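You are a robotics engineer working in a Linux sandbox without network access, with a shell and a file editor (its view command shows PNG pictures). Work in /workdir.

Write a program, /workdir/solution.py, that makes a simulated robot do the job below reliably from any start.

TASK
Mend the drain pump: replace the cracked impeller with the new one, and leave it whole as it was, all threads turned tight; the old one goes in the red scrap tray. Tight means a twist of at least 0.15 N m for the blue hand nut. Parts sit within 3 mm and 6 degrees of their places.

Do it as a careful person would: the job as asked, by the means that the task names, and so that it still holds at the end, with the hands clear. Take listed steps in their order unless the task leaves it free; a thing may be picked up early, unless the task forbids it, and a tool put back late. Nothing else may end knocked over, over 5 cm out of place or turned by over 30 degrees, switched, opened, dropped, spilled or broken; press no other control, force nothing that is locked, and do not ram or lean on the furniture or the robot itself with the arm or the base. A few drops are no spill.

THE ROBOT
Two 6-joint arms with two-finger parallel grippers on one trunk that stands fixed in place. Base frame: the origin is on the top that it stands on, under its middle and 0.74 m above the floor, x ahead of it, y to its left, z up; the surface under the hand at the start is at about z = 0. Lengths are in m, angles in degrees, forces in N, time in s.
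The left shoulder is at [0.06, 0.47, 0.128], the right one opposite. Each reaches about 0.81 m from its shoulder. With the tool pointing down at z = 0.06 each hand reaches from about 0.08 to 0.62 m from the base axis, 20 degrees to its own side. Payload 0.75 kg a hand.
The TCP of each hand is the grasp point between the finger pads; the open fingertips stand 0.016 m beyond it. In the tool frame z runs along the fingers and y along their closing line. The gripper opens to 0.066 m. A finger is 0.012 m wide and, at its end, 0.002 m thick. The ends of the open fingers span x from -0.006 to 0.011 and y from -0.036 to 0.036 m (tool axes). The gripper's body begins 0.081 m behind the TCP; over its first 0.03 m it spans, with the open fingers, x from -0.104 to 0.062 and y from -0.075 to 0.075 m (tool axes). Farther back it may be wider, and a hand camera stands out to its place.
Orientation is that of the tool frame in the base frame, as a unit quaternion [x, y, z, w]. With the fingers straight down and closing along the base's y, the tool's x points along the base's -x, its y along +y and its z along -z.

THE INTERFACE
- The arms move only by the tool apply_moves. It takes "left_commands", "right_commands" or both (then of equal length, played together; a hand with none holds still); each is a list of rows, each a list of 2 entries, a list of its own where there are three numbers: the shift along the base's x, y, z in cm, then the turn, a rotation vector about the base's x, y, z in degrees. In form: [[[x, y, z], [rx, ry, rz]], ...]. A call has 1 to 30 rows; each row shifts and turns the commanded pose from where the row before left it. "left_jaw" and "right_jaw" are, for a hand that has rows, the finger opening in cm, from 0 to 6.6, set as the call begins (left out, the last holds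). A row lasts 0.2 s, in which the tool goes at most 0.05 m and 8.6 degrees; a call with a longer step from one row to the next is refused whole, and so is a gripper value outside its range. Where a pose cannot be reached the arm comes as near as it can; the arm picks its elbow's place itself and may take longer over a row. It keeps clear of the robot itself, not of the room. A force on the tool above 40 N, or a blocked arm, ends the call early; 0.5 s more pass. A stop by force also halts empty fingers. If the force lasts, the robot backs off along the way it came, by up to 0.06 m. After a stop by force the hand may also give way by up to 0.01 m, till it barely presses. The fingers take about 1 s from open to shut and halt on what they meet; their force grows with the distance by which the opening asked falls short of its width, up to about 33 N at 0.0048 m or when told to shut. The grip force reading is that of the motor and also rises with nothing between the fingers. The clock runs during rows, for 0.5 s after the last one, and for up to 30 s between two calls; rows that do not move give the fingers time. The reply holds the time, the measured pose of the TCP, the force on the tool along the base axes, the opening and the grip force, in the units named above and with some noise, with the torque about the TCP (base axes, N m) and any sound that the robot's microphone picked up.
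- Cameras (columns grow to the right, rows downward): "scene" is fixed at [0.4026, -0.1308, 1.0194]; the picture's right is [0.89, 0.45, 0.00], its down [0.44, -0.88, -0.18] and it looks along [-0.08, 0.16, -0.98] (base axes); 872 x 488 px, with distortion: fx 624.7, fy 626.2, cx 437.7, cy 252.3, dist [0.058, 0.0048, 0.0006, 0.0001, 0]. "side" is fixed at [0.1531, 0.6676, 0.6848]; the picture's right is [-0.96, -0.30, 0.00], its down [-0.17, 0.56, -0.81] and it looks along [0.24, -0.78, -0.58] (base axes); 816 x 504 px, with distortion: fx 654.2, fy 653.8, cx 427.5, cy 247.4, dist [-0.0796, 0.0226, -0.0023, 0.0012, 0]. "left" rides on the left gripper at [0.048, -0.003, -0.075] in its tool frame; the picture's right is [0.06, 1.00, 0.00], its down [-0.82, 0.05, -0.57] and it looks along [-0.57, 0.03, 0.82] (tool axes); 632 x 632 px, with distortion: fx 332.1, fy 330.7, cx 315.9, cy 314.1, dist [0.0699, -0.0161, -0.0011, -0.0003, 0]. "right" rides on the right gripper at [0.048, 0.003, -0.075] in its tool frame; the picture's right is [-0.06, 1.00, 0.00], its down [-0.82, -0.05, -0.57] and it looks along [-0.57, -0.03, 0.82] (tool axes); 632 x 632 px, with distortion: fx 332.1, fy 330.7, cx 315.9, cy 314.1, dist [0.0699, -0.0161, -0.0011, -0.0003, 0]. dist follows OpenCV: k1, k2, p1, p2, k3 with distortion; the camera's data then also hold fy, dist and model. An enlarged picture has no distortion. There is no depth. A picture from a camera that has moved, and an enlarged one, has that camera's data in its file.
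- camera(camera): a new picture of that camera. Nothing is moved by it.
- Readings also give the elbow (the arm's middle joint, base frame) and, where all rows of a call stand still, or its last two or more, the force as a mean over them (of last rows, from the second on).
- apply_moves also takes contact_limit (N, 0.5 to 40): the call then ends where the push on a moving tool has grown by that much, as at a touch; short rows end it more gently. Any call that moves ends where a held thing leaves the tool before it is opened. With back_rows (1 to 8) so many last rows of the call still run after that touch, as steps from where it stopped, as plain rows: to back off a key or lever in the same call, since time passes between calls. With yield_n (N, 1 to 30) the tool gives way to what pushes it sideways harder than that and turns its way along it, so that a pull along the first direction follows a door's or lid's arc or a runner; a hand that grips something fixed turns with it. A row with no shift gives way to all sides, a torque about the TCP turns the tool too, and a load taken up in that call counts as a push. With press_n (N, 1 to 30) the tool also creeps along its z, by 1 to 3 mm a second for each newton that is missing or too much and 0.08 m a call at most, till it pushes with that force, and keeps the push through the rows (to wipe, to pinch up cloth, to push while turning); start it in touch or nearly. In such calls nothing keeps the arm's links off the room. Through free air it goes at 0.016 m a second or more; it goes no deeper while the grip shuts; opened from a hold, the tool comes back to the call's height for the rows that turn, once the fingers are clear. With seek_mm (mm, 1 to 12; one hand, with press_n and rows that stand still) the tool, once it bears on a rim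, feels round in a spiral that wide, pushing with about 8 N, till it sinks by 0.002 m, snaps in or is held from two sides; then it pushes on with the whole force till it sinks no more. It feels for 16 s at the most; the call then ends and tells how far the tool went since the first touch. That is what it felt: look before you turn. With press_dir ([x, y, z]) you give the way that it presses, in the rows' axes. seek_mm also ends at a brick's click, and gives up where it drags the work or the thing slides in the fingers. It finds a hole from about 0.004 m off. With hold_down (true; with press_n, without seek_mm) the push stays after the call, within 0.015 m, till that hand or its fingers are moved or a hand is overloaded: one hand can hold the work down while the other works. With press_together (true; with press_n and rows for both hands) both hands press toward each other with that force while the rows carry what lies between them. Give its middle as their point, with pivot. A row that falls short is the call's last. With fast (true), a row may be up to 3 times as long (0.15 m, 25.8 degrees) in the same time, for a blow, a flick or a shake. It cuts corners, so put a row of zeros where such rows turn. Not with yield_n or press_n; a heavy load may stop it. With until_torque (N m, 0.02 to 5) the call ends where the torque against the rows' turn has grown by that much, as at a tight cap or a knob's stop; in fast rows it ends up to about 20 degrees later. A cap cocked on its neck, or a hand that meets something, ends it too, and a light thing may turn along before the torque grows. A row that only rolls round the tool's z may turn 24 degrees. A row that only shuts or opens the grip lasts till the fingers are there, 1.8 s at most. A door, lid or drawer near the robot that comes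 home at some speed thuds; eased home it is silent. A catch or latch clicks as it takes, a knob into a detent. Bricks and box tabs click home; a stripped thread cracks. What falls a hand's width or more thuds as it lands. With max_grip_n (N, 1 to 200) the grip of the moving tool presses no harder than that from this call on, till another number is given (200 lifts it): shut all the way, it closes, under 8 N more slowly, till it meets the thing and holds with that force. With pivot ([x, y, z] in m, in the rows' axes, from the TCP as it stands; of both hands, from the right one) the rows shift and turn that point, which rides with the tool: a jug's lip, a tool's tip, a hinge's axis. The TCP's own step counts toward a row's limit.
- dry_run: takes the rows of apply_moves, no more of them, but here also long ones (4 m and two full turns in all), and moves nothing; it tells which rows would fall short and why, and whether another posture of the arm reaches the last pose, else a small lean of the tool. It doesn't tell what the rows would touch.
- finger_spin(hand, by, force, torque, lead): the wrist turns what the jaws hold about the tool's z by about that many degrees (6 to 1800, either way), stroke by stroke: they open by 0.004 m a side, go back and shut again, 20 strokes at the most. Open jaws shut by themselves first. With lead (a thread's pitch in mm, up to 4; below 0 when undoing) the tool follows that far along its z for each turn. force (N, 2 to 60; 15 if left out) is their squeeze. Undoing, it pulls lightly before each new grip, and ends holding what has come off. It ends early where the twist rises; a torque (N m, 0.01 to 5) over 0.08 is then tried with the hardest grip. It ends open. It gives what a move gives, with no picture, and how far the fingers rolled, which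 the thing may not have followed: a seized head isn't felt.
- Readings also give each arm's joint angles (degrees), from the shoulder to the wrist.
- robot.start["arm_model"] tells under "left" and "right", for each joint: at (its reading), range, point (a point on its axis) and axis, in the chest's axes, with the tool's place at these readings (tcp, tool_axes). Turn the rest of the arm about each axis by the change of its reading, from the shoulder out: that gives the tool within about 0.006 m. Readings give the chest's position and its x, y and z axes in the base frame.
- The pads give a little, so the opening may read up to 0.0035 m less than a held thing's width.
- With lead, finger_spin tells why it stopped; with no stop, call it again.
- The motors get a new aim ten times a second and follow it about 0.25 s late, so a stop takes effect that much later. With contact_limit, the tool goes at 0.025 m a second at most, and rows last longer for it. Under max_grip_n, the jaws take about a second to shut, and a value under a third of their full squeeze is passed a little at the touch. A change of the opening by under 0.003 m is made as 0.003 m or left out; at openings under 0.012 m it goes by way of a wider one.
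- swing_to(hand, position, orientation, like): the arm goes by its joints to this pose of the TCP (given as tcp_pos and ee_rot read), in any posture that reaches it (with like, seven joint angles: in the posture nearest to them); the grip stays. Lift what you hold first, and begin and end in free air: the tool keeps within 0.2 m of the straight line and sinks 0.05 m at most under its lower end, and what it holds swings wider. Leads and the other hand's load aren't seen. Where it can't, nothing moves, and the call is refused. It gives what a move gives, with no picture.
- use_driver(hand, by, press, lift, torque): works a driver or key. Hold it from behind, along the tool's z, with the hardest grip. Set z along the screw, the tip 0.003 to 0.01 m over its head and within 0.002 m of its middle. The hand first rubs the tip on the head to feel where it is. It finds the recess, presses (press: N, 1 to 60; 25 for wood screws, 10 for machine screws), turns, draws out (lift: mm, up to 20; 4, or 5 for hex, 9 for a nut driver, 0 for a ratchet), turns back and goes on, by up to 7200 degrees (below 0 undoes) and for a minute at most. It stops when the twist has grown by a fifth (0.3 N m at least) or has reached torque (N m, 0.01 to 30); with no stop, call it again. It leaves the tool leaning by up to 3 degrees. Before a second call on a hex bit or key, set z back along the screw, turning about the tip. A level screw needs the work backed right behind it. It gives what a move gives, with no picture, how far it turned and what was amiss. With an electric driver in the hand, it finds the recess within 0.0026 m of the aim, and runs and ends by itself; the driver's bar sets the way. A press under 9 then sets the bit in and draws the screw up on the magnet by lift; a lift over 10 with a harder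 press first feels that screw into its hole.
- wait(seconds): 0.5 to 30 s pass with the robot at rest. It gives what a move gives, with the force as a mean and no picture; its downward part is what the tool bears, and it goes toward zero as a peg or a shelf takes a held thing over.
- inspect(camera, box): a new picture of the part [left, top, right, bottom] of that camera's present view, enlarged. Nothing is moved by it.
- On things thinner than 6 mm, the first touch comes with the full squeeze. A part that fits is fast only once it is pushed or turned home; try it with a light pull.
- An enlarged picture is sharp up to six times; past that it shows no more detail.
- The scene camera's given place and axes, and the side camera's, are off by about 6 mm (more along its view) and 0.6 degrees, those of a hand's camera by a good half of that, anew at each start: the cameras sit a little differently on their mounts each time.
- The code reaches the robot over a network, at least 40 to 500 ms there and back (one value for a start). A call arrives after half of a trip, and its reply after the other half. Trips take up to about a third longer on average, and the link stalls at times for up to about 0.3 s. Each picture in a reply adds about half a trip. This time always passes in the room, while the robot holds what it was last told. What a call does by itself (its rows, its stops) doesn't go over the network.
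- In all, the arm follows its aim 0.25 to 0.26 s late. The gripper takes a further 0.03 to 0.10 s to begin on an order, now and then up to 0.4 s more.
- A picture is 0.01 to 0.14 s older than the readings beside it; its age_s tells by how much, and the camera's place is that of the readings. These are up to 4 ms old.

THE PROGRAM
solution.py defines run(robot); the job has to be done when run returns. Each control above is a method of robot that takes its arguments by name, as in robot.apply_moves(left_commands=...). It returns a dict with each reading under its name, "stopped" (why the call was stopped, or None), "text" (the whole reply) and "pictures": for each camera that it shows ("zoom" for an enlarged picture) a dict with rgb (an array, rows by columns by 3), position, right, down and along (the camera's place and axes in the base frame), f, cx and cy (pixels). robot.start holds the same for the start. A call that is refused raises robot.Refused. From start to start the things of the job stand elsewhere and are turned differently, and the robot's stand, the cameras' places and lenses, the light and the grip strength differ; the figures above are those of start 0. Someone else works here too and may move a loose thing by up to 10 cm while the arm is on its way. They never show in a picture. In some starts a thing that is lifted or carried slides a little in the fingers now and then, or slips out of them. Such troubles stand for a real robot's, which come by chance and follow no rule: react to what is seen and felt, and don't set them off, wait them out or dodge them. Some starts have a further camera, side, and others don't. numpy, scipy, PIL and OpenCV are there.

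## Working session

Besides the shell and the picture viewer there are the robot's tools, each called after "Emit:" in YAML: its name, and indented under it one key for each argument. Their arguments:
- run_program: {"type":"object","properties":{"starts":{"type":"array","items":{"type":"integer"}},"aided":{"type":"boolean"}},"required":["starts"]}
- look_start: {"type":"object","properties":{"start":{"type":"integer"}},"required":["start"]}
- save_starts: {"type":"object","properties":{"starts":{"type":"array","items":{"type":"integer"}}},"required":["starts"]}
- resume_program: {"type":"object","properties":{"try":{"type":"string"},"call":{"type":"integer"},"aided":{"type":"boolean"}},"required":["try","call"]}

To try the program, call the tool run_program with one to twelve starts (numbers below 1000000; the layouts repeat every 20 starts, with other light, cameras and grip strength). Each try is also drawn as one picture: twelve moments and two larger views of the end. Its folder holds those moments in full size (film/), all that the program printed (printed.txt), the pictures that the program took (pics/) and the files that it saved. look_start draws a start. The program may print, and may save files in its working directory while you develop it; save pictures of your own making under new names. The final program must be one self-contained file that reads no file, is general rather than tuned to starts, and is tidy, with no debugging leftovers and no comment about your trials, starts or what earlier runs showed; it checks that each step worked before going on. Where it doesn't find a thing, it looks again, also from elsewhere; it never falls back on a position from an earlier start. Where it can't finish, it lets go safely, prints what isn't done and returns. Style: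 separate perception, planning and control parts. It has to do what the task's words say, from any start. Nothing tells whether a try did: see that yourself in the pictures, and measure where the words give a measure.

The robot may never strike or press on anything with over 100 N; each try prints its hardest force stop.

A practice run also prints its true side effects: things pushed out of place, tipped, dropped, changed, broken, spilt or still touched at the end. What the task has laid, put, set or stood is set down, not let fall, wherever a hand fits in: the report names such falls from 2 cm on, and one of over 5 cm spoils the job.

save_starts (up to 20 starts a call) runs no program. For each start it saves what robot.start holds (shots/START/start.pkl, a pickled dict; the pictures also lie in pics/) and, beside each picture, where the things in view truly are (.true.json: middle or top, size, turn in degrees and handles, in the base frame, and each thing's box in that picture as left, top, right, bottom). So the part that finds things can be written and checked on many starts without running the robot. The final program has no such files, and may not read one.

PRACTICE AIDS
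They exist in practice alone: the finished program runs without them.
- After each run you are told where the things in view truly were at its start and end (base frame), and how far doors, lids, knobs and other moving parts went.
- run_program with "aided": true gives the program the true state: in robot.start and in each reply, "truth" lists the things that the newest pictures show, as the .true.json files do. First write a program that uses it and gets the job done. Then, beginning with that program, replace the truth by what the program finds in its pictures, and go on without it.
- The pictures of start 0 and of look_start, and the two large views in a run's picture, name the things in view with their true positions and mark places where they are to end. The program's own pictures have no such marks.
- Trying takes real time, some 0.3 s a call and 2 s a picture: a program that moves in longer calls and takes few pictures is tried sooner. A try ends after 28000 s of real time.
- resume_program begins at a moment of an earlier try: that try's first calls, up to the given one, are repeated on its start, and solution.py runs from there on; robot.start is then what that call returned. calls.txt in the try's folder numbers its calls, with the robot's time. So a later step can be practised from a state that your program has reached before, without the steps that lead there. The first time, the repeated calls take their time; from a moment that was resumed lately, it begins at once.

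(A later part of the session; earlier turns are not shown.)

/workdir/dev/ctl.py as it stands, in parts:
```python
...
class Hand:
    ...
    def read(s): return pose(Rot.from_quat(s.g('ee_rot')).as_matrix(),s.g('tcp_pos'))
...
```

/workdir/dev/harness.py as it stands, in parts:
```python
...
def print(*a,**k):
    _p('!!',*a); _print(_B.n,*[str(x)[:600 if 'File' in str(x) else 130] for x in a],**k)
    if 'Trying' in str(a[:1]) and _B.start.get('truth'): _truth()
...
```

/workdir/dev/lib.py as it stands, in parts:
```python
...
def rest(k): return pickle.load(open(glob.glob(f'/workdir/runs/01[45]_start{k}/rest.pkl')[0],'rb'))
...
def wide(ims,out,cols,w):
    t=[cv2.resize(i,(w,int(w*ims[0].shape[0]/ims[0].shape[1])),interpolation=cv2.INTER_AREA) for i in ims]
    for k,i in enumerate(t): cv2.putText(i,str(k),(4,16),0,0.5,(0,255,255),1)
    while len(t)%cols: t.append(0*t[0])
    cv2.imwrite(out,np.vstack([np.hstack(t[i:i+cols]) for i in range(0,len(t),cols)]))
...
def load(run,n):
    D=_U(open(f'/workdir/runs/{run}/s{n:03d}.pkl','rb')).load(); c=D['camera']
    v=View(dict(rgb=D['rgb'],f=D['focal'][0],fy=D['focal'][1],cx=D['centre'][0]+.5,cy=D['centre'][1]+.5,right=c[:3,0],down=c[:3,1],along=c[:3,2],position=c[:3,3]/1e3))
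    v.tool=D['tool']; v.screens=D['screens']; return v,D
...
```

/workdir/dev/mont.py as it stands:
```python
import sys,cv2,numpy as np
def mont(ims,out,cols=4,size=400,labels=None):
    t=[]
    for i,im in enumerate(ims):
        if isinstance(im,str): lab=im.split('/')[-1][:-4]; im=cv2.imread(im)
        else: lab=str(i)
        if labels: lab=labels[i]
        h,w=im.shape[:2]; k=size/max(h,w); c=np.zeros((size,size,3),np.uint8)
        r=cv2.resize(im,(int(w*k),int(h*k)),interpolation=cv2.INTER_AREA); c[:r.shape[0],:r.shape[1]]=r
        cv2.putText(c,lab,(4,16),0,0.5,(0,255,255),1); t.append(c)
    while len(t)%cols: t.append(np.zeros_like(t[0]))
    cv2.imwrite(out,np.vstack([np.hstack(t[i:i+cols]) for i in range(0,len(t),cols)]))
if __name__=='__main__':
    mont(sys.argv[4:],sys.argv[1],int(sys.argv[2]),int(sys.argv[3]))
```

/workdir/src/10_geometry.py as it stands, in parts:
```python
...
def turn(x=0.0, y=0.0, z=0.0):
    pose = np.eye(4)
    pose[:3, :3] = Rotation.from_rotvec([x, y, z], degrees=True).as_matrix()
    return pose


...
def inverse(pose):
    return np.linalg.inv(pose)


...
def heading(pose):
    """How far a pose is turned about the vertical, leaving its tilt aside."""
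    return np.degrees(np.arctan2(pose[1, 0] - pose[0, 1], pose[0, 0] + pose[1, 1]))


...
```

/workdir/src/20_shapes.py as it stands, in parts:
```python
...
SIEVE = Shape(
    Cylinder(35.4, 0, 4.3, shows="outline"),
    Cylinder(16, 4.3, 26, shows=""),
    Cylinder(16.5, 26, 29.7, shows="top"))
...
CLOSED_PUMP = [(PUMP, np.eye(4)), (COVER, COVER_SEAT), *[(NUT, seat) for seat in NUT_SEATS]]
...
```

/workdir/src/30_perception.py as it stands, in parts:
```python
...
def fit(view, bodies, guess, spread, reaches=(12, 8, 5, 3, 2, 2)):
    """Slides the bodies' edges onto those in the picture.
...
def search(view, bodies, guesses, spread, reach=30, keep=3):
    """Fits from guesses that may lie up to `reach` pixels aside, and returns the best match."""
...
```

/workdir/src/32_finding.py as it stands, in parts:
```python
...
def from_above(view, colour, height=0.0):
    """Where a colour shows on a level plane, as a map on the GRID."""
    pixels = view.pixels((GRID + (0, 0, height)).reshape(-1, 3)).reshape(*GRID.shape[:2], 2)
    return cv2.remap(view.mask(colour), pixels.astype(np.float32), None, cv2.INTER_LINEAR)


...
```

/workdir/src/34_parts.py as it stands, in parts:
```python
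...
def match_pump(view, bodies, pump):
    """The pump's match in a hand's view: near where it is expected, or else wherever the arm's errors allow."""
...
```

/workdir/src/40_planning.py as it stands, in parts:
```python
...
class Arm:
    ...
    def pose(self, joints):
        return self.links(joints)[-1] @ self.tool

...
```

```bash
cd /workdir; cat dev/lib.py dev/see.py dev/cases.py dev/qs.py dev/ins.py dev/t31.py dev/t35.py; python3 dev/lay.py; ls runs | tail -20; du -sh runs; df -h . | tail -1
```

```text
"""dev helpers: loads the program's parts into this namespace"""
import glob,pickle,sys,os
for _f in sorted(glob.glob('/workdir/src/*.py')): exec(compile(open(_f).read(),_f,'exec'))
np.set_printoptions(linewidth=200,suppress=True,precision=2)
from mont import mont
def sh(T): return f'{np.round(T[:3,3],1)} r{np.round(turn_of(T),1)}'
def overlay(view,bodies,pose,blockers=(),im=None,k=2):
    if im is None: im=cv2.resize(view.rgb[...,::-1].astype(np.uint8),None,fx=k,fy=k,interpolation=cv2.INTER_CUBIC)
    e=moved_edges(pose,visible_edges(view.behind(*blockers),bodies,pose)); e=e[view.contains(view.pixels(e[:,:3]))]
    if len(e)==0: return im
    u,n=view.project(e); off,w=view.nearest_edges(u,n,2)
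    for p,o,ww in zip(u,off,w):
        cv2.circle(im,tuple(np.round(((p+.5)*k-.5)*16).astype(int)),int(11*k),(0,255,0) if ww>0.5 and abs(o)<0.8 else (0,255,255) if ww>0 and abs(o)<0.8 else (0,0,255),-1,cv2.LINE_AA,4)
    return im
def mm(T): T=T.copy(); T[:3,3]*=1e3; return T
def dims(items,model,p,free,reaches=(6,4,3,2,2)):
    """items: (view,pose,spread,blockers); coordinate-free joint fit of dimensions and poses"""
    p=dict(p); poses=[i[1] for i in items]; nf=len(free)
    for reach in reaches:
      for it in range(2):
        B=model(p); Bk=[model({**p,k:p[k]+0.05}) for k in free]; N=nf+6*len(items); H=np.zeros((N,N)); g=np.zeros(N); R=[]
        for i,(v,T0,sp,bl) in enumerate(items):
            T=poses[i]; e=moved_edges(T,visible_edges(v,B,T)); e=e[v.contains(v.pixels(e[:,:3]))]; u,n=v.project(e); r,w=v.nearest_edges(u,n,reach); R.append(r[w>.5])
            d=transform(inverse(v.camera),e[:,:3])[:,2:]; G=np.c_[n*v.focal,((v.centre-u)*n).sum(1)]/d@v.camera[:3,:3].T
            Jm=np.zeros((len(r),N)); Jm[:,nf+6*i:nf+6*i+6]=np.c_[G,np.radians(np.cross(e[:,:3]-T[:3,3],G))]
            from scipy.spatial import cKDTree
            for k in range(nf):
                f=moved_edges(T,visible_edges(v,Bk[k],T)); dd,j=cKDTree(f*[1,1,1,5,5,5]).query(e*[1,1,1,5,5,5]); dv=f[j,:3]-e[:,:3]
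                Jm[:,k]=np.where(dd<0.3,(dv*G).sum(1)/0.05,0)
            W=w/(1+(r/(0.25*reach))**2)**2; H+=Jm.T@(W[:,None]*Jm); g+=Jm.T@(W*r)
            s=slice(nf+6*i,nf+6*i+6); K=np.diag(1/np.square(sp,dtype=float)); H[s,s]+=K; g[s]-=K@np.hstack(step_between(T0,T))
        H[:nf,:nf]+=np.eye(nf); x=np.linalg.solve(H,g)
        for k in range(nf): p[free[k]]+=x[k]
        poses=[stepped(T,x[nf+6*i:nf+6*i+3],x[nf+6*i+3:nf+6*i+6]) for i,T in enumerate(poses)]
    sd=np.sqrt(np.diag(np.linalg.inv(H))); print('med',np.median(np.abs(np.hstack(R))).round(2),' '.join(f'{k}={p[k]:.2f}({s:.2f})' for k,s in zip(free,sd)))
    return p,poses
def rest(k): return pickle.load(open(glob.glob(f'/workdir/runs/01[45]_start{k}/rest.pkl')[0],'rb'))
def bgr(v): return np.clip(v.rgb[...,::-1],0,255).astype(np.uint8).copy()
def wide(ims,out,cols,w):
    t=[cv2.resize(i,(w,int(w*ims[0].shape[0]/ims[0].shape[1])),interpolation=cv2.INTER_AREA) for i in ims]
    for k,i in enumerate(t): cv2.putText(i,str(k),(4,16),0,0.5,(0,255,255),1)
    while len(t)%cols: t.append(0*t[0])
    cv2.imwrite(out,np.vstack([np.hstack(t[i:i+cols]) for i in range(0,len(t),cols)]))
class _U(pickle.Unpickler):
    def persistent_load(s,k): return globals().get(k)
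def load(run,n):
    D=_U(open(f'/workdir/runs/{run}/s{n:03d}.pkl','rb')).load(); c=D['camera']
    v=View(dict(rgb=D['rgb'],f=D['focal'][0],fy=D['focal'][1],cx=D['centre'][0]+.5,cy=D['centre'][1]+.5,right=c[:3,0],down=c[:3,1],along=c[:3,2],position=c[:3,3]/1e3))
    v.tool=D['tool']; v.screens=D['screens']; return v,D
def name(D): return [k for k,v in globals().items() if v is D['bodies'][0][0]][0]
"""see.py run cols size n n n ..."""
from lib import *
run=sys.argv[1]; out=[]; lab=[]
for n in sys.argv[4:]:
    r=run
    if ':' in n: r,n=n.split(':')
    v,D=load(r,int(n)); out.append(overlay(v,D['bodies'],D['match'].pose)); lab.append(f"{n} q{D['match'].quality:.2f}")
mont(out,'/workdir/v/m.png',int(sys.argv[2]),int(sys.argv[3]),lab)
from lib import *; import re,collections
def cases(pat):
    for f in sorted(glob.glob(f'/workdir/runs/{pat}/log.txt')):
        step=0; ctx=''
        for l in open(f):
            if '=== step' in l: step=int(l.split()[-1])
            m=re.search(r'search#(\d+) (\w+) (\d) q=([\d.]+) n=(\d+).*at \[(.*)\]',l)
            if m and step>0:
                at=[float(x) for x in m.group(6).split()]; nm=m.group(2)
                if nm=='IMPELLER': nm+='_old' if step==5 else '_new'
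                kind='held' if np.hypot(*at[:2])<20 else 'pump' if at[2]>60 else 'table'
                yield f.split('/')[-2],int(m.group(1)),nm,kind
B=Bench(); PART=dict(NUT=B.nuts[0],COVER=B.cover,SIEVE=B.sieve,IMPELLER_old=B.old_impeller,IMPELLER_new=B.new_impeller)
def report(Q):
    for k,v in sorted(Q.items()):
        v.sort(); q=[x[0] for x in v]; print(*k,len(v),np.percentile(q,[10,50,90]).round(2),' '.join(f'{x[0]:.2f}@{x[1]}' for x in v[:6]))
import sys,re,glob,collections,numpy as np
Q=collections.defaultdict(list)
for f in sorted(glob.glob(f'/workdir/runs/{sys.argv[1]}_start*/log.txt')):
    step=0; ctx=''
    for l in open(f):
        if '=== step' in l: step=int(l.split()[-1])
        m=re.search(r'> (\w+)',l)
        if m: ctx=m.group(1)
        m=re.search(r'search#(\d+) (\w+) (\d) q=([\d.]+) n=(\d+).*at \[(.*)\]',l)
        if m and step>0:
            at=[float(x) for x in m.group(6).split()]; nm=m.group(2)
            if nm=='IMPELLER': nm+='_old' if step==5 else '_new'
            kind='held' if np.hypot(*at[:2])<20 else 'pump' if at[2]>60 else 'table'
            Q[nm,kind].append((float(m.group(4)),f.split('/')[-2][9:]+':'+m.group(1)))
for k,v in sorted(Q.items()):
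    v.sort(); q=[x[0] for x in v]; print(*k,len(v),np.percentile(q,[10,50,90]).round(2),' '.join(f'{a:.2f}@{b}' for a,b in v[:7]))
import sys,re,glob
for f in sorted(glob.glob(f'/workdir/runs/{sys.argv[1]}_start*/log.txt')):
    L=open(f).read().splitlines(); part=None; out=[]; cur=None
    for i,l in enumerate(L):
        m=re.search(r'> put_on (.*)',l)
        if m: part=m.group(1)
        if '> insert' in l: cur=[part[-4:],int(l.split()[0]),[]]; prev=False
        elif cur:
            st='step miss' in l
            if st and not prev: cur[2].append([])
            if st: cur[2][-1].append([float(x) for x in re.search(r'\[(.*?)\]',l).group(1).split()])
            prev=st
            if '> let_go' in l or '!!' in l:
                out.append(f"{cur[0]}({int(l.split()[0])-cur[1]}c):"+' '.join(f"{len(t)}[{t[0][0]:.1f},{t[0][1]:.1f}]" for t in cur[2])); cur=None
    if out: print(f.split('/')[-2],' | '.join(out))
from lib import *; import time,re
cases=[(k,6) for k in range(12)]
for k in (0,1,3,4,5,7,9,10):
    L=open(f'/workdir/runs/025_start{k}/log.txt').read().split('=== step 5')[1]
    cases.append((k,int(re.search(r'search#(\d+) PUMP',L).group(1))))
for k,n in cases:
    v,D=load(f'025_start{k}',n); g0=D['guesses'][6] if n==6 else D['guesses'][0]
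    g0=g0 if abs(heading(g0))<90 else g0@turn(z=180)
    t=time.time()
    m=match_pump(v,D['bodies'],g0)
    true_tool=(shift(*m.pose[:2,3])@turn(z=heading(g0)) if n==6 else g0)@inverse(m.pose)@v.tool
    print(k,n,round(time.time()-t,1),f'q={m.quality:.2f}',f"was {D['match'].quality:.2f}",'tool err',*step_between(v.tool,true_tool))
from cases import *
from multiprocessing import Pool
def one(c):
    run,n,nm,kind=c; v,D=load(run,n); part=PART[nm]
    a=search(v.only(part.colour),D['bodies'],D['guesses'],D['spread'],D['reach'],D['keep'])
    b=search(v,D['bodies'],D['guesses'],D['spread'],D['reach'],D['keep'])
    d=step_between(a.pose,b.pose); return c,a.quality,b.quality,np.linalg.norm(d[0]),np.linalg.norm(d[1][:2]),b.pose[:3,3]
C=[c for c in cases('025_start*') if c[2]!='PUMP']
Q=collections.defaultdict(list)
for c,a,b,d,r,p in Pool(2).map(one,C):
    Q[c[2],c[3]].append((b,c[0][9:]+f':{c[1]}'))
    if d>1.2 or r>1.5: print(c,f'{a:.2f} {b:.2f} d={d:.1f} r={r:.1f}')
report(Q)
0 pump [0.33 0.05] 0.50/0.59 nutR 0.56/0.53 | imp [0.47, -0.011] 0.63/0.62 rel [140. -61.] | tray [0.441, -0.142] -90.0 0.72/0.50 | leaf [9, 9] 0 1
1 pump [0.33 0.05] 0.50/0.59 nutR 0.56/0.53 | imp [0.227, -0.075] 0.57/0.43 rel [-103. -125.] | tray [0.417, -0.151] 41.0 0.72/0.48 | leaf [9, 9] 0 1
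2 pump [0.28 0.05] 0.47/0.56 nutR 0.53/0.50 | imp [0.097, -0.111] 0.58/0.36 rel [-183. -161.] | tray [0.28, -0.29] -90.0 0.79/0.28 | leaf [0.66, 0.094] -88.0 1
3 pump [0.28 0.1 ] 0.43/0.61 nutR 0.49/0.55 | imp [0.179, 0.103] 0.39/0.59 rel [-101.    3.] | tray [0.232, -0.122] 74.0 0.62/0.39 | leaf [0.611, 0.158] -102.0 1
4 pump [0.33 0.05] 0.50/0.59 nutR 0.56/0.53 | imp [0.406, -0.033] 0.61/0.56 rel [ 76. -83.] | tray [0.261, -0.156] 116.0 0.66/0.37 | leaf [0.604, 0.085] -87.0 1
5 pump [0.28 0.1 ] 0.43/0.61 nutR 0.49/0.55 | imp [0.169, -0.043] 0.52/0.44 rel [-111. -143.] | tray [0.28, -0.24] -90.0 0.74/0.32 | leaf [0.571, 0.014] -95.0 1
6 pump [0.33 0.  ] 0.54/0.54 nutR 0.60/0.49 | imp [0.237, -0.052] 0.55/0.45 rel [-93. -52.] | tray [0.439, -0.184] -97.0 0.76/0.47 | leaf [0.677, 0.112] -88.0 1
7 pump [0.28 0.1 ] 0.43/0.61 nutR 0.49/0.55 | imp [0.409, 0.072] 0.53/0.64 rel [129. -28.] | tray [0.28, -0.24] -90.0 0.74/0.32 | leaf [0.596, 0.177] -95.0 1
8 pump [0.23 0.1 ] 0.41/0.59 nutR 0.47/0.53 | imp [0.1, 0.106] 0.37/0.58 rel [-130.    6.] | tray [0.23, -0.24] -90.0 0.73/0.29 | leaf [0.48, 0.2] -104.0 1
9 pump [0.28 0.1 ] 0.43/0.61 nutR 0.49/0.55 | imp [0.292, -0.039] 0.56/0.49 rel [  12. -139.] | tray [0.28, -0.24] -90.0 0.74/0.32 | leaf [0.607, 0.159] -101.0 1
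10 pump [0.28 0.1 ] 0.43/0.61 nutR 0.49/0.55 | imp [0.391, 0.104] 0.49/0.66 rel [111.   4.] | tray [0.28, -0.24] -90.0 0.74/0.32 | leaf [0.605, -0.023] -97.0 1
11 pump [0.28 0.1 ] 0.43/0.61 nutR 0.49/0.55 | imp [0.155, 0.133] 0.35/0.61 rel [-125.   33.] | tray [0.28, -0.24] -90.0 0.74/0.32 | leaf [0.62, -0.031] -79.0 1
12 pump [0.28 0.1 ] 0.43/0.61 nutR 0.49/0.55 | imp [0.127, 0.081] 0.39/0.56 rel [-153.  -19.] | tray [0.28, -0.24] -90.0 0.74/0.32 | leaf [0.526, 0.021] -108.0 1
13 pump [0.28 0.1 ] 0.43/0.61 nutR 0.49/0.55 | imp [0.322, -0.026] 0.56/0.52 rel [  42. -126.] | tray [0.28, -0.24] -90.0 0.74/0.32 | leaf [0.565, -0.02] -85.0 1
14 pump [0.18 0.1 ] 0.39/0.58 nutR 0.45/0.52 | imp [0.152, -0.047] 0.53/0.43 rel [ -28. -147.] | tray [0.18, -0.24] -90.0 0.72/0.26 | leaf [0.512, 0.081] -78.0 1
15 pump [0.33 0.05] 0.50/0.59 nutR 0.56/0.53 | imp [0.322, -0.166] 0.69/0.40 rel [  -8. -216.] | tray [0.33, -0.29] -90.0 0.81/0.32 | leaf [0.617, 0.112] -110.0 1
16 pump [0.28 0.05] 0.47/0.56 nutR 0.53/0.50 | imp [0.301, -0.085] 0.61/0.45 rel [  21. -135.] | tray [0.331, -0.247] 138.0 0.77/0.35 | leaf [0.57, 0.105] -86.0 1
17 pump [0.23 0.1 ] 0.41/0.59 nutR 0.47/0.53 | imp [0.305, -0.084] 0.61/0.46 rel [  75. -184.] | tray [0.23, -0.24] -90.0 0.73/0.29 | leaf [0.549, 0.016] -72.0 1
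18 pump [0.33 0.1 ] 0.46/0.63 nutR 0.51/0.57 | imp [0.431, 0.03] 0.58/0.62 rel [101. -70.] | tray [0.33, -0.111] -6.0 0.64/0.45 | leaf [0.674, 0.188] -76.0 1
19 pump [0.28 0.1 ] 0.43/0.61 nutR 0.49/0.55 | imp [0.303, 0.23] 0.34/0.74 rel [ 23. 130.] | tray [0.28, -0.24] -90.0 0.74/0.32 | leaf [0.513, 0.214] -78.0 1
017_start5
018_start5
019_start5
020_start5
021_start5
022_start5
023_start5
024_start5
025_start0
025_start1
025_start10
025_start11
025_start2
025_start3
025_start4
025_start5
025_start6
025_start7
025_start8
025_start9
2.9G	runs
/dev/vda        252G  4.5G   77G   6% /
```

View /workdir/start0/pics/000_scene.png

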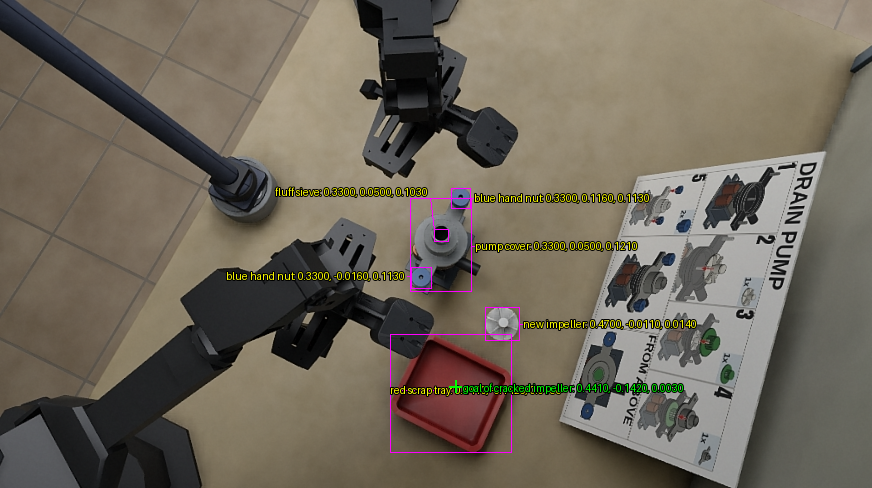

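View /workdir/start0/pics/000_side.png

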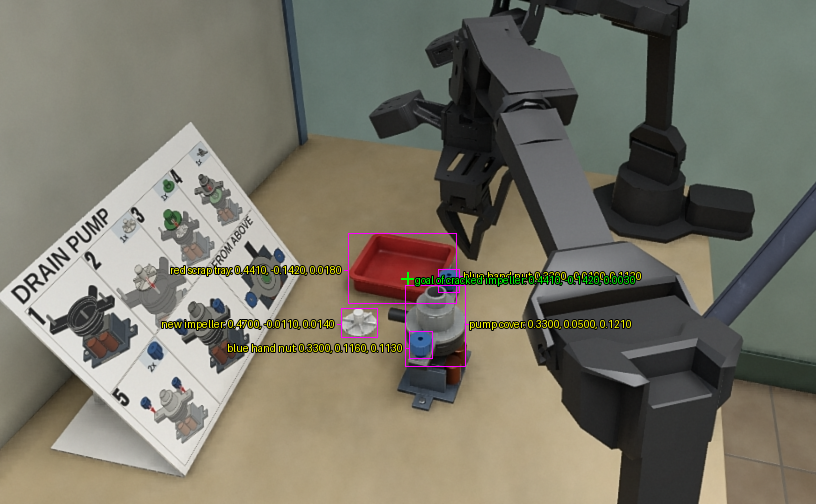

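```bash
cd /workdir; python3 dev/ins.py 025; for k in 0 1 2 3 4 5 6 7 8 9 10 11; do echo "-- $k: $(grep -c '=== step' runs/025_start$k/log.txt) $(tail -1 runs/025_start$k/log.txt | cut -c1-12)"; grep -h '!!' runs/025_start$k/log.txt | cut -c1-110 | sed 's/  */ /g' | cut -d' ' -f4- | sort | uniq -c | sort -rn | head -4; done
```

```text
025_start1 ller(21c):7[-0.1,-0.4] | ieve(57c):3[0.9,-1.1] 2[0.6,0.1] 4[-0.3,-0.4] | over(17c):9[-1.0,-0.1] |  nut(13c):5[-0.4,0.0]
025_start10 ller(14c):7[-0.7,-0.8] | ieve(71c):3[0.6,-0.6] 3[0.2,-1.5] 3[-0.4,-0.4] 2[0.3,-1.5] 2[0.5,-0.2] 3[0.9,0.3] 3[0.9,-0.5] 3[-0.1,-0.0] | over(23c):9[0.5,-0.6] |  nut(19c):5[-0.7,0.1] |  nut(21c):2[-0.2,-0.2] 5[-0.5,-0.7] |  nut(33c):4[-1.2,0.2] |  nut(25c):2[-1.0,0.5] 5[-1.3,-0.6]
025_start3 ller(14c):7[-0.9,-0.9] | ieve(34c):3[0.3,-0.7] 4[-0.1,-0.2] | over(16c):9[0.0,-0.6] |  nut(16c):5[0.3,-0.5]
025_start4 ller(23c):8[0.0,0.8] | ieve(37c):3[0.4,0.3] 3[1.1,-0.7] 3[0.0,-0.1] | over(15c):8[0.1,-0.9] |  nut(22c):4[-0.5,-0.0]
025_start5 ller(17c):8[-1.0,0.4] | ieve(11c):4[0.0,0.2] | over(31c):9[0.2,1.0] |  nut(21c):5[-1.2,-0.2]
025_start9 ller(23c):8[0.8,0.7] | ieve(14c):4[-0.2,0.3] | over(15c):9[0.2,-0.5] |  nut(23c):5[-1.4,-0.1] |  nut(14c):5[-0.2,-0.4]
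-- 0: 7 
      5 !! Trying again: the new impeller isn't where it was.
      1 !! File "solution.py", line 1432, in run
-- 1: 11 
      5 !! Trying again: the hand nut doesn't sit on its place.
      2 !! Trying again: the new impeller isn't where it was.
      1 !! File "solution.py", line 1432, in run
-- 2: 1 
      1 !! Trying again: the pump isn't where the scene camera shows it.
      1 !! File "solution.py", line 1330, in attempt
-- 3: 11 
      5 !! Trying again: the hand nut doesn't sit on its place.
      1 !! File "solution.py", line 1432, in run
-- 4: 11 
      5 !! Trying again: the hand nut doesn't sit on its place.
      1 !! File "solution.py", line 1432, in run
-- 5: 11 
      5 !! Trying again: the hand nut doesn't sit on its place.
      1 !! Trying again: the sieve isn't where it was.
      1 !! Trying again: the pump doesn't show clearly.
      1 !! File "solution.py", line 1432, in run
-- 6: 1 
      5 !! Trying again: the pump isn't where the scene camera shows it.
      1 !! File "solution.py", line 1432, in run
-- 7: 6 
      5 !! Trying again: the pump doesn't show clearly.
      2 !! Trying again: the pump isn't where the scene camera shows it.
      1 !! File "solution.py", line 1432, in run
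-- 8: 1 
      5 !! Trying again: the pump isn't where the scene camera shows it.
      1 !! File "solution.py", line 1432, in run
-- 9: 13 
      9 !! Trying again: the hand nut doesn't sit on its place.
      1 !! File "solution.py", line 1432, in run
-- 10: 11 
      8 !! Trying again: the hand nut doesn't sit on its place.
      1 !! Trying again: a move was refused (row 24 steps farther than a row can; nothing moved).
      1 !! File "solution.py", line 1432, in run
-- 11: 1 
      5 !! Trying again: the pump isn't where the scene camera shows it.
      1 !! File "solution.py", line 1432, in run
```

```bash
cd /workdir; awk '/=== step 7/,/=== step 8/' runs/025_start9/log.txt | cut -c1-190 | head -90; grep '=== step' runs/025_start9/log.txt
```

```text
 280  438.1 === step 7
 280  438.1 > put_on sieve
 280  438.1   > fetch sieve
 280  438.1     > reach_for sieve
 280  438.1       plan ('left', '[139.1  17.9  27.9] lean[0. 0.] yaw0', '->', '[281.1  87.1 114. ] lean[0. 0.] yaw-0')
 282  445.4       travel right [ 290.1 -470.   300. ] lean[0. 0.] yaw0 miss [ 1.  -0.8 -1.9] bias [ 0.2 -0.6  0.3 -0.5  0.1  0.3]
 284  451.2       travel left [139.1  17.9  72.9] lean[0. 0.] yaw0 miss [ 0.3 -0.3  1. ] bias [-0.1 -1.5 -0.   0.2  0.1 -0.2]
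 286  452.3       search#47 SIEVE 1 q=0.92 n=187 d [-0.5 -0.1 -0.1] [-0.5  1.2 -0. ] at [138.6  17.8   1.8]
 287  454.2       settle miss [ 0.5 -0.7  0.3] [-0.  -0.4 -0.2]
 289  455.4       search#48 SIEVE 1 q=0.52 n=140 d [0.1 0.5 0.3] [-0.1  0.7  0. ] at [138.8  18.3   2.1]
 290  457.1       settle miss [-0.1 -0.3  0. ] [-0.3  0.1  0.1]
 294  461.8     search#49 SIEVE 1 q=0.91 n=131 d [-0.4  0.   0.4] [ 0.1  0.9 -0.3] at [-0.9  0.  27.2]
 294  461.8   > insert left w=32.8
 296  466.5     travel left [279.8  87.  130.1] lean[0.8 0.1] yaw-0 miss [1.9 0.2 2. ] bias [ 0.1 -1.3 -0.4 -0.   0.6  0.2]
 297  466.5     search#50 SIEVE 1 q=0.93 n=132 d [ 0.3 -0.  -0.1] [ 0.1  0.3 -0.2] at [-0.6 -0.  27.1]
 297  466.5     search#51 PUMP 2 q=0.93 n=547 d [0.2 0.4 0.1] [ 0. -0.  0.] at [281.2  87.5   0.1]
 297  466.5     corr [ 3.8 -6.2 -0.8] [1.9 1.  0. ] -0.5 at [281.6  86.8 132.1] lean[0.8 0.3] yaw-0 held [  0.6  -0.  -27.1] r[-0.1  1.1 -0.3]
 302  472.8     settle miss [ 0.2 -0.1 -0.1] [-0.   0.2 -0.1]
 303  472.8     search#52 SIEVE 1 q=0.87 n=132 d [-0. -0.  0.] [ 0.1 -0.  -0.2] at [-0.6 -0.  27.1]
 303  472.8     search#53 PUMP 2 q=0.93 n=539 d [ 0.2 -0.4  0.4] [ 0. -0. -0.] at [281.2  86.7   0.4]
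 303  472.8     corr [ 3.7 -5.8 -1.1] [1.9 1.1 0. ] -0.5 at [280.1  87.4 123.7] lean[0.9 0. ] yaw-1 held [  0.6  -0.  -27.1] r[-0.1  1.1 -0.1]
 304  474.7       step miss [-0.2  0.3  0.5] z 120.2 F [ 1.4 -1.1  2.3]
 305  475.8       step miss [-0.2  0.2  0.9] z 116.6 F [0.4 0.3 2.4]
 306  476.9       step miss [-0.2 -0.3  3.8] z 115.5 F [-0.7 -0.2 10.8]
 307  478.0       step miss [-0.3 -0.3  7.5] z 115.2 F [-1.1  2.1 19.2]
 308  478.0     search#54 SIEVE 1 q=0.70 n=129 d [-0.3  0.   0.1] [-0.1  1.2  0.3] at [-0.9  0.  27.2]
 308  478.0     search#55 PUMP 2 q=0.91 n=522 d [-0.3 -0.2 -0.3] [-0.   0.1 -0. ] at [280.8  86.9  -0.3]
 308  478.0     corr [ 3.8 -5.7 -0.8] [1.9 1.  0. ] -0.5 at [279.8  86.9 115.5] lean[ 1.4 -0.4] yaw-1 held [  0.9   0.  -27.2] r[ 0.1  2.3 -0.4]
 308  478.0   > let_go left w=32.8
 311  482.2   > check_seated left w=48.9 sieve
 312  482.2     search#56 PUMP 2 q=0.89 n=657 d [0.3 0.1 0.2] [ 0.  -0.1  0. ] at [281.4  87.2   0.2]
 312  482.2     corr [ 3.7 -5.8 -1. ] [1.9 1.  0. ] -0.5 at [279.1  86.5 137.4] lean[ 1.6 -0.8] yaw-1 
 312  482.2     search#57 SIEVE 1 q=0.78 n=138 d [ 0.1  0.2 -0.5] [ 0. -1.  0.] at [281.4  87.2  88. ]
 312  482.2 === step 8
   0    0.0 === step 0
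  10   19.1 === step 1
  86  151.0 === step 2
 165  286.5 === step 3
 187  314.8 === step 4
 210  343.7 === step 5
 237  385.0 === step 6
 280  438.1 === step 7
 312  482.2 === step 8
 343  520.9 === step 9
 386  571.4 === step 10
 594  885.8 === step 11
 631  931.4 === step 12
```

```bash
cd /workdir; cat > dev/t40.py <<'E'
from lib import *; import re
# where was the sieve, relative to the pump, in the last picture before and the first after each descent?
for k in (1,3,4,5,9,10):
    L=open(f'/workdir/runs/025_start{k}/log.txt').read().split('=== step 7')[1].split('=== step 8')[0].split('> insert')[1].split('> let_go')[0].splitlines()
    out=[]; prev=False; last=None
    for i,l in enumerate(L):
        m=re.search(r'search#(\d+) SIEVE',l)
        if m:
            n=int(m.group(1)); v,D=load(f'025_start{k}',n); v2,D2=load(f'025_start{k}',n+1)
            a=search(v,D['bodies'],D['guesses'],D['spread'],D['reach'],D['keep'])
            rel=inverse(D2['match'].pose)@v2.tool@a.pose
            last=f"{rel[:3,3].round(1)} t{np.degrees(rel[:2,2]).round(1)} q{a.quality:.2f}"
            if prev: print('     after',last); prev=False
        if 'step miss' in l:
            if not prev: print(k,'before',last,end=' | ')
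            prev=True; print(re.search(r'\[(.*?)\]',l).group(1),end=' | ')
E
cd dev; python3 t40.py
```

```text
1 before [-0.5 -0.2 97.1] t[ 0.1 -0. ] q0.77 |  0.9 -1.1  1.2 |  0.4 -0.7  3.2 |  0.6 -0.5  6.7 |      after [-2.1  1.1 92.4] t[ 5.3 -1.1] q0.79
1 before [-0.4 -0.2 96.5] t[ 0.1 -0.1] q0.84 | 0.6 0.1 2.9 |  1.1 -0.8  5.5 |      after [-1.3  1.  94.1] t[ 0.9 -0.6] q0.86
1 before [ 0.5 -0.3 97.5] t[ 0.2 -0.2] q0.86 | -0.3 -0.4  0.7 | 0.4 0.1 1.1 |  0.4 -0.2  3.7 |  0.3 -0.3  7.3 |      after [-0.6 -0.5 89.7] t[2.3 0.9] q0.88
3 before [ 0.2  0.3 97. ] t[ 0.2 -0.1] q0.91 |  0.3 -0.7  1.7 |  0.3 -1.   4.1 |  0.4 -0.9  7.6 |      after [-2.4  1.  91.7] t[ 5.6 -0.6] q0.88
3 before [-0.1  0.3 96.8] t[-0.1 -0.1] q0.86 | -0.1 -0.2 -1.1 | -0.6  0.3  0.9 | -1.   0.1  3.9 | -1.  -0.   7.8 |      after [ 0.2 -0.1 89.8] t[3.7 1.5] q0.84
4 before [-0.1 -0.2 97.1] t[0.2 0.2] q0.80 | 0.4 0.3 0.9 | 0.1 0.  3.3 | -0.2 -0.2  6.4 |      after [ 0.8 -0.2 91.9] t[-4.2 -0.2] q0.89
4 before [-0.6  0.  96. ] t[-0.1 -0. ] q0.86 |  1.1 -0.7  2.2 |  1.2 -1.   3.9 |  1.2 -0.8  7.7 |      after [ 3.3 -1.4 91.2] t[-5.5  2. ] q0.76
4 before [-0.5  0.3 96.5] t[-0.2 -0.8] q0.82 |  0.  -0.1 -1.9 | 0.1 0.3 1.4 |  0.2 -0.   5.3 |      after [ 0.3 -0.2 89.2] t[0.5 0.8] q0.77
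5 before [-1.  -0.3 97.4] t[ 0.4 -0.4] q0.92 |  0.   0.2 -1.8 | -0.3  0.1  0.2 |  0.2 -0.1  2.6 |  0.4 -0.3  6.5 |      after [-0.4 -0.3 88.2] t[-0.  -0.2] q0.89
9 before [ 0.2  0.1 97.1] t[0.2 0.1] q0.87 | -0.2  0.3  0.5 | -0.2  0.2  0.9 | -0.2 -0.3  3.8 | -0.3 -0.3  7.5 |      after [ 0.9 -0.1 88.7] t[-0.9  0.4] q0.67
10 before [ 0.4  0.1 97.1] t[-0.2 -0. ] q0.88 |  0.6 -0.6  2.1 |  0.2 -1.   4.2 | -0.1 -0.7  7.6 |      after [ 1.8 -1.2 92.5] t[-5.   1.4] q0.89
10 before [-0.2  0.  97.4] t[ 0.  -0.1] q0.93 |  0.2 -1.5  1.4 |  0.6 -2.6  4.9 |  0.7 -2.8  8.7 |      after [ 1.4 -3.  94.3] t[-0.4  1. ] q0.94
10 before [ 0.2  0.  97. ] t[-0.1  0.1] q0.89 | -0.4 -0.4  1.4 | -0.6 -0.7  3.7 | -0.7 -0.9  7.  |      after [ 1.2  0.1 91.7] t[-4.7 -1.7] q0.95
10 before [ 0.  -0.4 96. ] t[-0.9 -0.6] q0.92 |  0.3 -1.5  3.2 |  0.2 -1.4  6.7 |      after [ 1.1 -1.8 94.7] t[-0.1  1.1] q0.95
10 before [ 0.2  1.1 96.1] t[0.1 0.2] q0.91 |  0.5 -0.2  2.8 | -0.1 -0.7  5.3 |      after [ 2.   0.7 92.1] t[-5.1 -2.7] q0.90
10 before [ 0.   0.4 99. ] t[ 0.2 -0.1] q0.89 | 0.9 0.3 1.2 |  0.7 -0.   3.1 |  0.1 -0.9  5.2 |      after [ 1.6  0.9 92.3] t[-5.5 -4. ] q0.85
10 before [ 0.7  0.9 97.5] t[-0.1  0.2] q0.89 |  0.9 -0.5  1.6 |  0.1 -1.2  4.2 | -0.2 -1.7  6.8 |      after [ 1.6  0.8 92.3] t[-4.1 -4.7] q0.93
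10 before [ 0.8  0.8 95.6] t[-0.3 -0. ] q0.92 | -0.1 -0.   1.2 | -0.2 -0.2  1.6 | -0.1 -0.9  5.5 |      after [ 0.4  0.3 87.7] t[ 0.3 -0.7] q0.83
```

```bash
cd /workdir; grep -h TRUTH runs/025_start0/log.txt | head -2 | cut -c1-420; grep -h TRUTH runs/025_start1/log.txt | head -2| cut -c1-420;  grep -h TRUTH runs/025_start5/log.txt | head -2| cut -c1-420; grep -l "left the tool" runs/*/*.txt; ls runs/025_start9; cat runs/025_start9/printed.txt | tail -5 | cut -c1-300
cat > dev/t41.py <<'E'
from lib import *; import time
for k in range(12):
    v,D=load(f'025_start{k}',6); g0=D['guesses'][6]
    for flip in (0,180):
        t=time.time(); m=match_pump(v,CLOSED_PUMP,g0@turn(z=flip))
        o=fit(v,CLOSED_PUMP,m.pose@turn(z=180),(6,6,6,2,2,3),reaches=(3,2,2))
        print(k,round(time.time()-t,1),f'h={heading(m.pose):.0f} q={m.quality:.2f} n={m.samples} | flipped q={o.quality:.2f} n={o.samples}',end='   ||  ')
    print()
E
cd dev; python3 t41.py; grep -h "search#[2-5] " ../runs/025_start*/log.txt | awk '{print $6}' | tr '\n' ' '
```

```text
 267  429.4 TRUTH [('impeller', [470, -11, 14], -56.0, 0), ('ff sieve', [244, 228, 15], -89.0, 0), ('mp cover', [444, 217, 27], -90.0, 0), ('hand nut', [142, 107, 13], -93.0, 0), ('hand nut', [243, -128, 13], 142.0, 0), ('impeller', [447, -141, 18], -121.0, 0), ('rap tray', [441, -142, 18], -90.0, 0)]
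 285  457.0 TRUTH [('impeller', [470, -11, 14], -56.0, 0), ('ff sieve', [244, 228, 15], -89.0, 0), ('mp cover', [444, 217, 27], -90.0, 0), ('hand nut', [142, 107, 13], -93.0, 0), ('hand nut', [243, -128, 13], 142.0, 0), ('impeller', [447, -141, 18], -121.0, 0), ('rap tray', [441, -142, 18], -90.0, 0)]
 279  436.7 TRUTH [('impeller', [227, -75, 14], 140.0, 0), ('ff sieve', [306, 243, 15], -90.0, 0), ('mp cover', [185, 182, 27], -91.0, 0), ('hand nut', [425, 225, 13], -106.0, 0), ('hand nut', [144, -12, 13], 144.0, 0), ('impeller', [420, -149, 18], -90.0, 0), ('rap tray', [417, -151, 18], 41.0, 0)]
 293  459.6 TRUTH [('impeller', [227, -75, 14], 140.0, 0), ('ff sieve', [306, 243, 15], -90.0, 0), ('mp cover', [185, 182, 27], -91.0, 0), ('hand nut', [425, 225, 13], -106.0, 0), ('hand nut', [144, -12, 13], 144.0, 0), ('impeller', [420, -149, 18], -90.0, 0), ('rap tray', [417, -151, 18], 41.0, 0)]
 236  367.7 TRUTH [('impeller', [169, -43, 14], -121.0, 0), ('ff sieve', [102, 98, 15], -90.0, 0), ('mp cover', [262, 302, 27], -90.0, 0), ('hand nut', [366, 281, 13], -102.0, 0), ('hand nut', [125, 221, 13], -73.0, 0), ('impeller', [280, 100, 92], -90.0, 0), ('rap tray', [280, -240, 18], -90.0, 0)]
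 308  456.8 TRUTH [('impeller', [281, 100, 92], -150.0, 0), ('ff sieve', [102, 98, 15], -90.0, 0), ('mp cover', [262, 302, 27], -90.0, 0), ('hand nut', [366, 281, 13], -102.0, 0), ('hand nut', [125, 221, 13], -73.0, 0), ('impeller', [283, -243, 18], -153.0, 0), ('rap tray', [280, -240, 18], -90.0, 0)]
runs/021_start5/printed.txt
calls.txt
film
film.png
job0.pkl
job1.pkl
job10.pkl
job11.pkl
job12.pkl
job2.pkl
job3.pkl
job4.pkl
job5.pkl
job6.pkl
job7.pkl
job8.pkl
job9.pkl
log.txt
pics
printed.txt
s000.pkl
s001.pkl
s002.pkl
s003.pkl
s004.pkl
s005.pkl
s006.pkl
s007.pkl
s008.pkl
s009.pkl
s010.pkl
s011.pkl
s012.pkl
s013.pkl
s014.pkl
s015.pkl
s016.pkl
s017.pkl
s018.pkl
s019.pkl
s020.pkl
s021.pkl
s022.pkl
s023.pkl
s024.pkl
s025.pkl
s026.pkl
s027.pkl
s028.pkl
s029.pkl
s030.pkl
s031.pkl
s032.pkl
s033.pkl
s034.pkl
s035.pkl
s036.pkl
s037.pkl
s038.pkl
s039.pkl
s040.pkl
s041.pkl
s042.pkl
s043.pkl
s044.pkl
s045.pkl
s046.pkl
s047.pkl
s048.pkl
s049.pkl
s050.pkl
s051.pkl
s052.pkl
s053.pkl
s054.pkl
s055.pkl
s056.pkl
s057.pkl
s058.pkl
s059.pkl
s060.pkl
s061.pkl
s062.pkl
s063.pkl
s064.pkl
s065.pkl
s066.pkl
s067.pkl
s068.pkl
s069.pkl
s070.pkl
s071.pkl
s072.pkl
s073.pkl
s074.pkl
s075.pkl
s076.pkl
s077.pkl
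s078.pkl
s079.pkl
s080.pkl
s081.pkl
s082.pkl
s083.pkl
s084.pkl
s085.pkl
s086.pkl
s087.pkl
s088.pkl
s089.pkl
s090.pkl
s091.pkl
s092.pkl
s093.pkl
s094.pkl
s095.pkl
s096.pkl
s097.pkl
s098.pkl
s099.pkl
s100.pkl
s101.pkl
s102.pkl
s103.pkl
s104.pkl
s105.pkl
s106.pkl
s107.pkl
s108.pkl
s109.pkl
s110.pkl
s111.pkl
s112.pkl
s113.pkl
s114.pkl
s115.pkl
s116.pkl
s117.pkl
s118.pkl
s119.pkl
s120.pkl
s121.pkl
s122.pkl
s123.pkl
s124.pkl
s125.pkl
s126.pkl
s127.pkl
s128.pkl
s129.pkl
s130.pkl
s131.pkl
s132.pkl
s133.pkl
s134.pkl
s135.pkl
s136.pkl
s137.pkl
s138.pkl
s139.pkl
s140.pkl
s141.pkl
s142.pkl
s143.pkl
s144.pkl
s145.pkl
s146.pkl
s147.pkl
s148.pkl
s149.pkl
s150.pkl
s151.pkl
solution.py
    ~~~~~~~~~~~^^^^^^^^^^^^^^^^^
  File "solution.py", line 1334, in attempt
    raise Setback("too many setbacks")
<run_path>.Setback: too many setbacks

0 2.3 h=5 q=0.87 n=1057 | flipped q=0.87 n=994   ||  0 2.0 h=-175 q=0.87 n=994 | flipped q=0.87 n=1057   ||  
1 2.2 h=3 q=0.85 n=1058 | flipped q=0.84 n=1000   ||  1 2.0 h=-177 q=0.84 n=1000 | flipped q=0.85 n=1060   ||  
2 2.2 h=1 q=0.90 n=1038 | flipped q=0.89 n=985   ||  2 2.0 h=-179 q=0.90 n=985 | flipped q=0.90 n=1038   ||  
3 2.0 h=-179 q=0.88 n=1006 | flipped q=0.86 n=1068   ||  3 2.0 h=1 q=0.88 n=1069 | flipped q=0.88 n=1006   ||  
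4 0.2 h=-3 q=0.91 n=1081 | flipped q=0.90 n=1020   ||  4 0.1 h=177 q=0.90 n=1022 | flipped q=0.90 n=1076   ||  
5 0.1 h=3 q=0.86 n=1023 | flipped q=0.86 n=977   ||  5 0.1 h=-177 q=0.85 n=977 | flipped q=0.86 n=1027   ||  
6 2.1 h=176 q=0.84 n=967 | flipped q=0.85 n=1034   ||  6 2.2 h=-3 q=0.85 n=1034 | flipped q=0.84 n=967   ||  
7 2.1 h=4 q=0.86 n=960 | flipped q=0.85 n=902   ||  7 2.1 h=-176 q=0.85 n=901 | flipped q=0.86 n=947   ||  
8 2.1 h=2 q=0.84 n=1002 | flipped q=0.83 n=972   ||  8 2.1 h=-178 q=0.83 n=952 | flipped q=0.83 n=1002   ||  
9 2.2 h=-1 q=0.82 n=1066 | flipped q=0.82 n=1008   ||  9 2.2 h=179 q=0.81 n=1010 | flipped q=0.81 n=1068   ||  
10 0.2 h=2 q=0.88 n=1082 | flipped q=0.87 n=1017   ||  10 0.2 h=-178 q=0.87 n=1017 | flipped q=0.88 n=1082   ||  
11 2.0 h=2 q=0.88 n=896 | flipped q=0.87 n=853   ||  11 1.9 h=-178 q=0.87 n=858 | flipped q=0.87 n=892   ||  
q=0.91 q=0.44 q=0.47 q=0.44 q=0.93 q=0.33 q=0.35 q=0.50 q=0.90 q=0.31 q=0.35 q=0.24 q=0.94 q=0.23 q=0.17 q=0.53 q=0.94 q=0.48 q=0.53 q=0.31 q=0.94 q=0.31 q=0.30 q=0.12 q=0.92 q=0.25 q=0.29 q=0.27 q=0.94 q=0.18 q=0.16 q=0.49 q=0.94 q=0.29 q=0.45 q=0.51 q=0.92 q=0.26 q=0.24 q=0.13 q=0.31 q=0.88 q=0.31 q=0.55 q=0.91 q=0.30 q=0.26 q=0.46 
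```

```bash
cd /workdir; grep -n -B12 -A6 "left the tool" runs/021_start5/printed.txt | cut -c1-200 | head -50; cat > dev/t42.py <<'E'
from lib import *
ims=[]
for k in (0,3,6,9,12,15):
    R=rest(k); print(type(R), list(R)[:10] if isinstance(R,dict) else len(R)); break
v,D=load('025_start0',2)
out=[]
for k in range(12):
    v,D=load(f'025_start{k}',2); b=from_above(v,is_table); out.append((255*b[::-1,::-1]).astype(np.uint8)[...,None].repeat(3,2))
wide(out,'/workdir/v/m.png',4,400)
E
cd dev; python3 t42.py
```

```text
85- 120  181.5       step miss [-1.1 -0.   3.5] z 129.7 F [-4.   6.8 20.8]
86- 121  182.6       step miss [-1.  -0.   6.4] z 129.2 F [-3.8  7.7 19.9]
87- 122  182.6     search#18 NUT 1 q=0.84 n=112 d [ 0.4  0.  -0.9] [-0.  -0.1 -0. ] at [ 0.5  0.  21.5]
88- 122  182.6     search#19 PUMP 5 q=0.90 n=409 d [ 0.2  0.2 -0.2] [-0.  0.  0.] at [277.8  96.2  -0.2]
89- 122  182.6     corr [-0.9 -2.6  1. ] [ 0.4 -0.1 -0. ] 3.6 at [276.7 161.8 129.5] lean[ 0.  -0.1] yaw-0 held [ -0.5   0.  -21.5] r[ 0.  -0.1  0. ]
90- 125  185.3     search#20 NUT 1 q=0.87 n=109 d [-1.1 -0.1  4.3] [ 0.1 -0.5  0.1] at [-0.6 -0.1 25.8]
91- 125  185.3     search#21 PUMP 5 q=0.91 n=416 d [-0.2 -0.2  0.5] [ 0.  -0.1 -0. ] at [277.4  95.8   0.5]
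92- 125  185.3     corr [-0.6 -2.4  0.5] [ 0.4 -0.1 -0. ] 3.6 at [275.9 162.  133.5] lean[-0.5  0.2] yaw-0 held [  0.6  -0.1 -25.8] r[-0.1 -0.6 -0.1]
93- 131  192.4     settle miss [-2.5 -0.3 -2.9] [ 0.5  0.7 -0.2]
94- 132  192.4     search#22 NUT 1 q=0.89 n=99 d [-1.2 -0.2  9.8] [ 0.1 -0.5  0.3] at [-1.8 -0.2 35.5]
95- 132  192.4     search#23 PUMP 5 q=0.90 n=432 d [-0.3 -0.3 -0.3] [ 0.1 -0.  -0.1] at [277.3  95.7  -0.3]
96- 132  192.4     corr [-0.3 -1.9  0.7] [ 0.3 -0.  -0. ] 3.5 at [275.3 162.3 144.4] lean[-1.4  0.5] yaw-0 held [  1.8  -0.2 -35.5] r[-0.1 -1.1 -0.4]
97: 133  194.6     STOP stopped in row 1 (left hand): the held thing left the tool; the commanded pose is now the measured one
98-  File "solution.py", line 1348, in run
99-  File "solution.py", line 1371, in experiment
100-  File "solution.py", line 1247, in put_on
101-  File "solution.py", line 1173, in insert
102-  File "solution.py", line 957, in settle
103-  File "solution.py", line 949, in move
104-  File "solution.py", line 938, in follow
105-  File "solution.py", line 922, in send
106- pped: {self.reply['stopped'] or 'out of reach'}")
107:<run_path>.Setback: the left hand was stopped: stopped in row 1 (left hand): the held thing left the tool; the commanded pose is now the measured one
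108-
<class 'dict'> ['left', 'left_eye', 'left_w', 'right', 'right_eye', 'right_w', 'scene', 'side']
```

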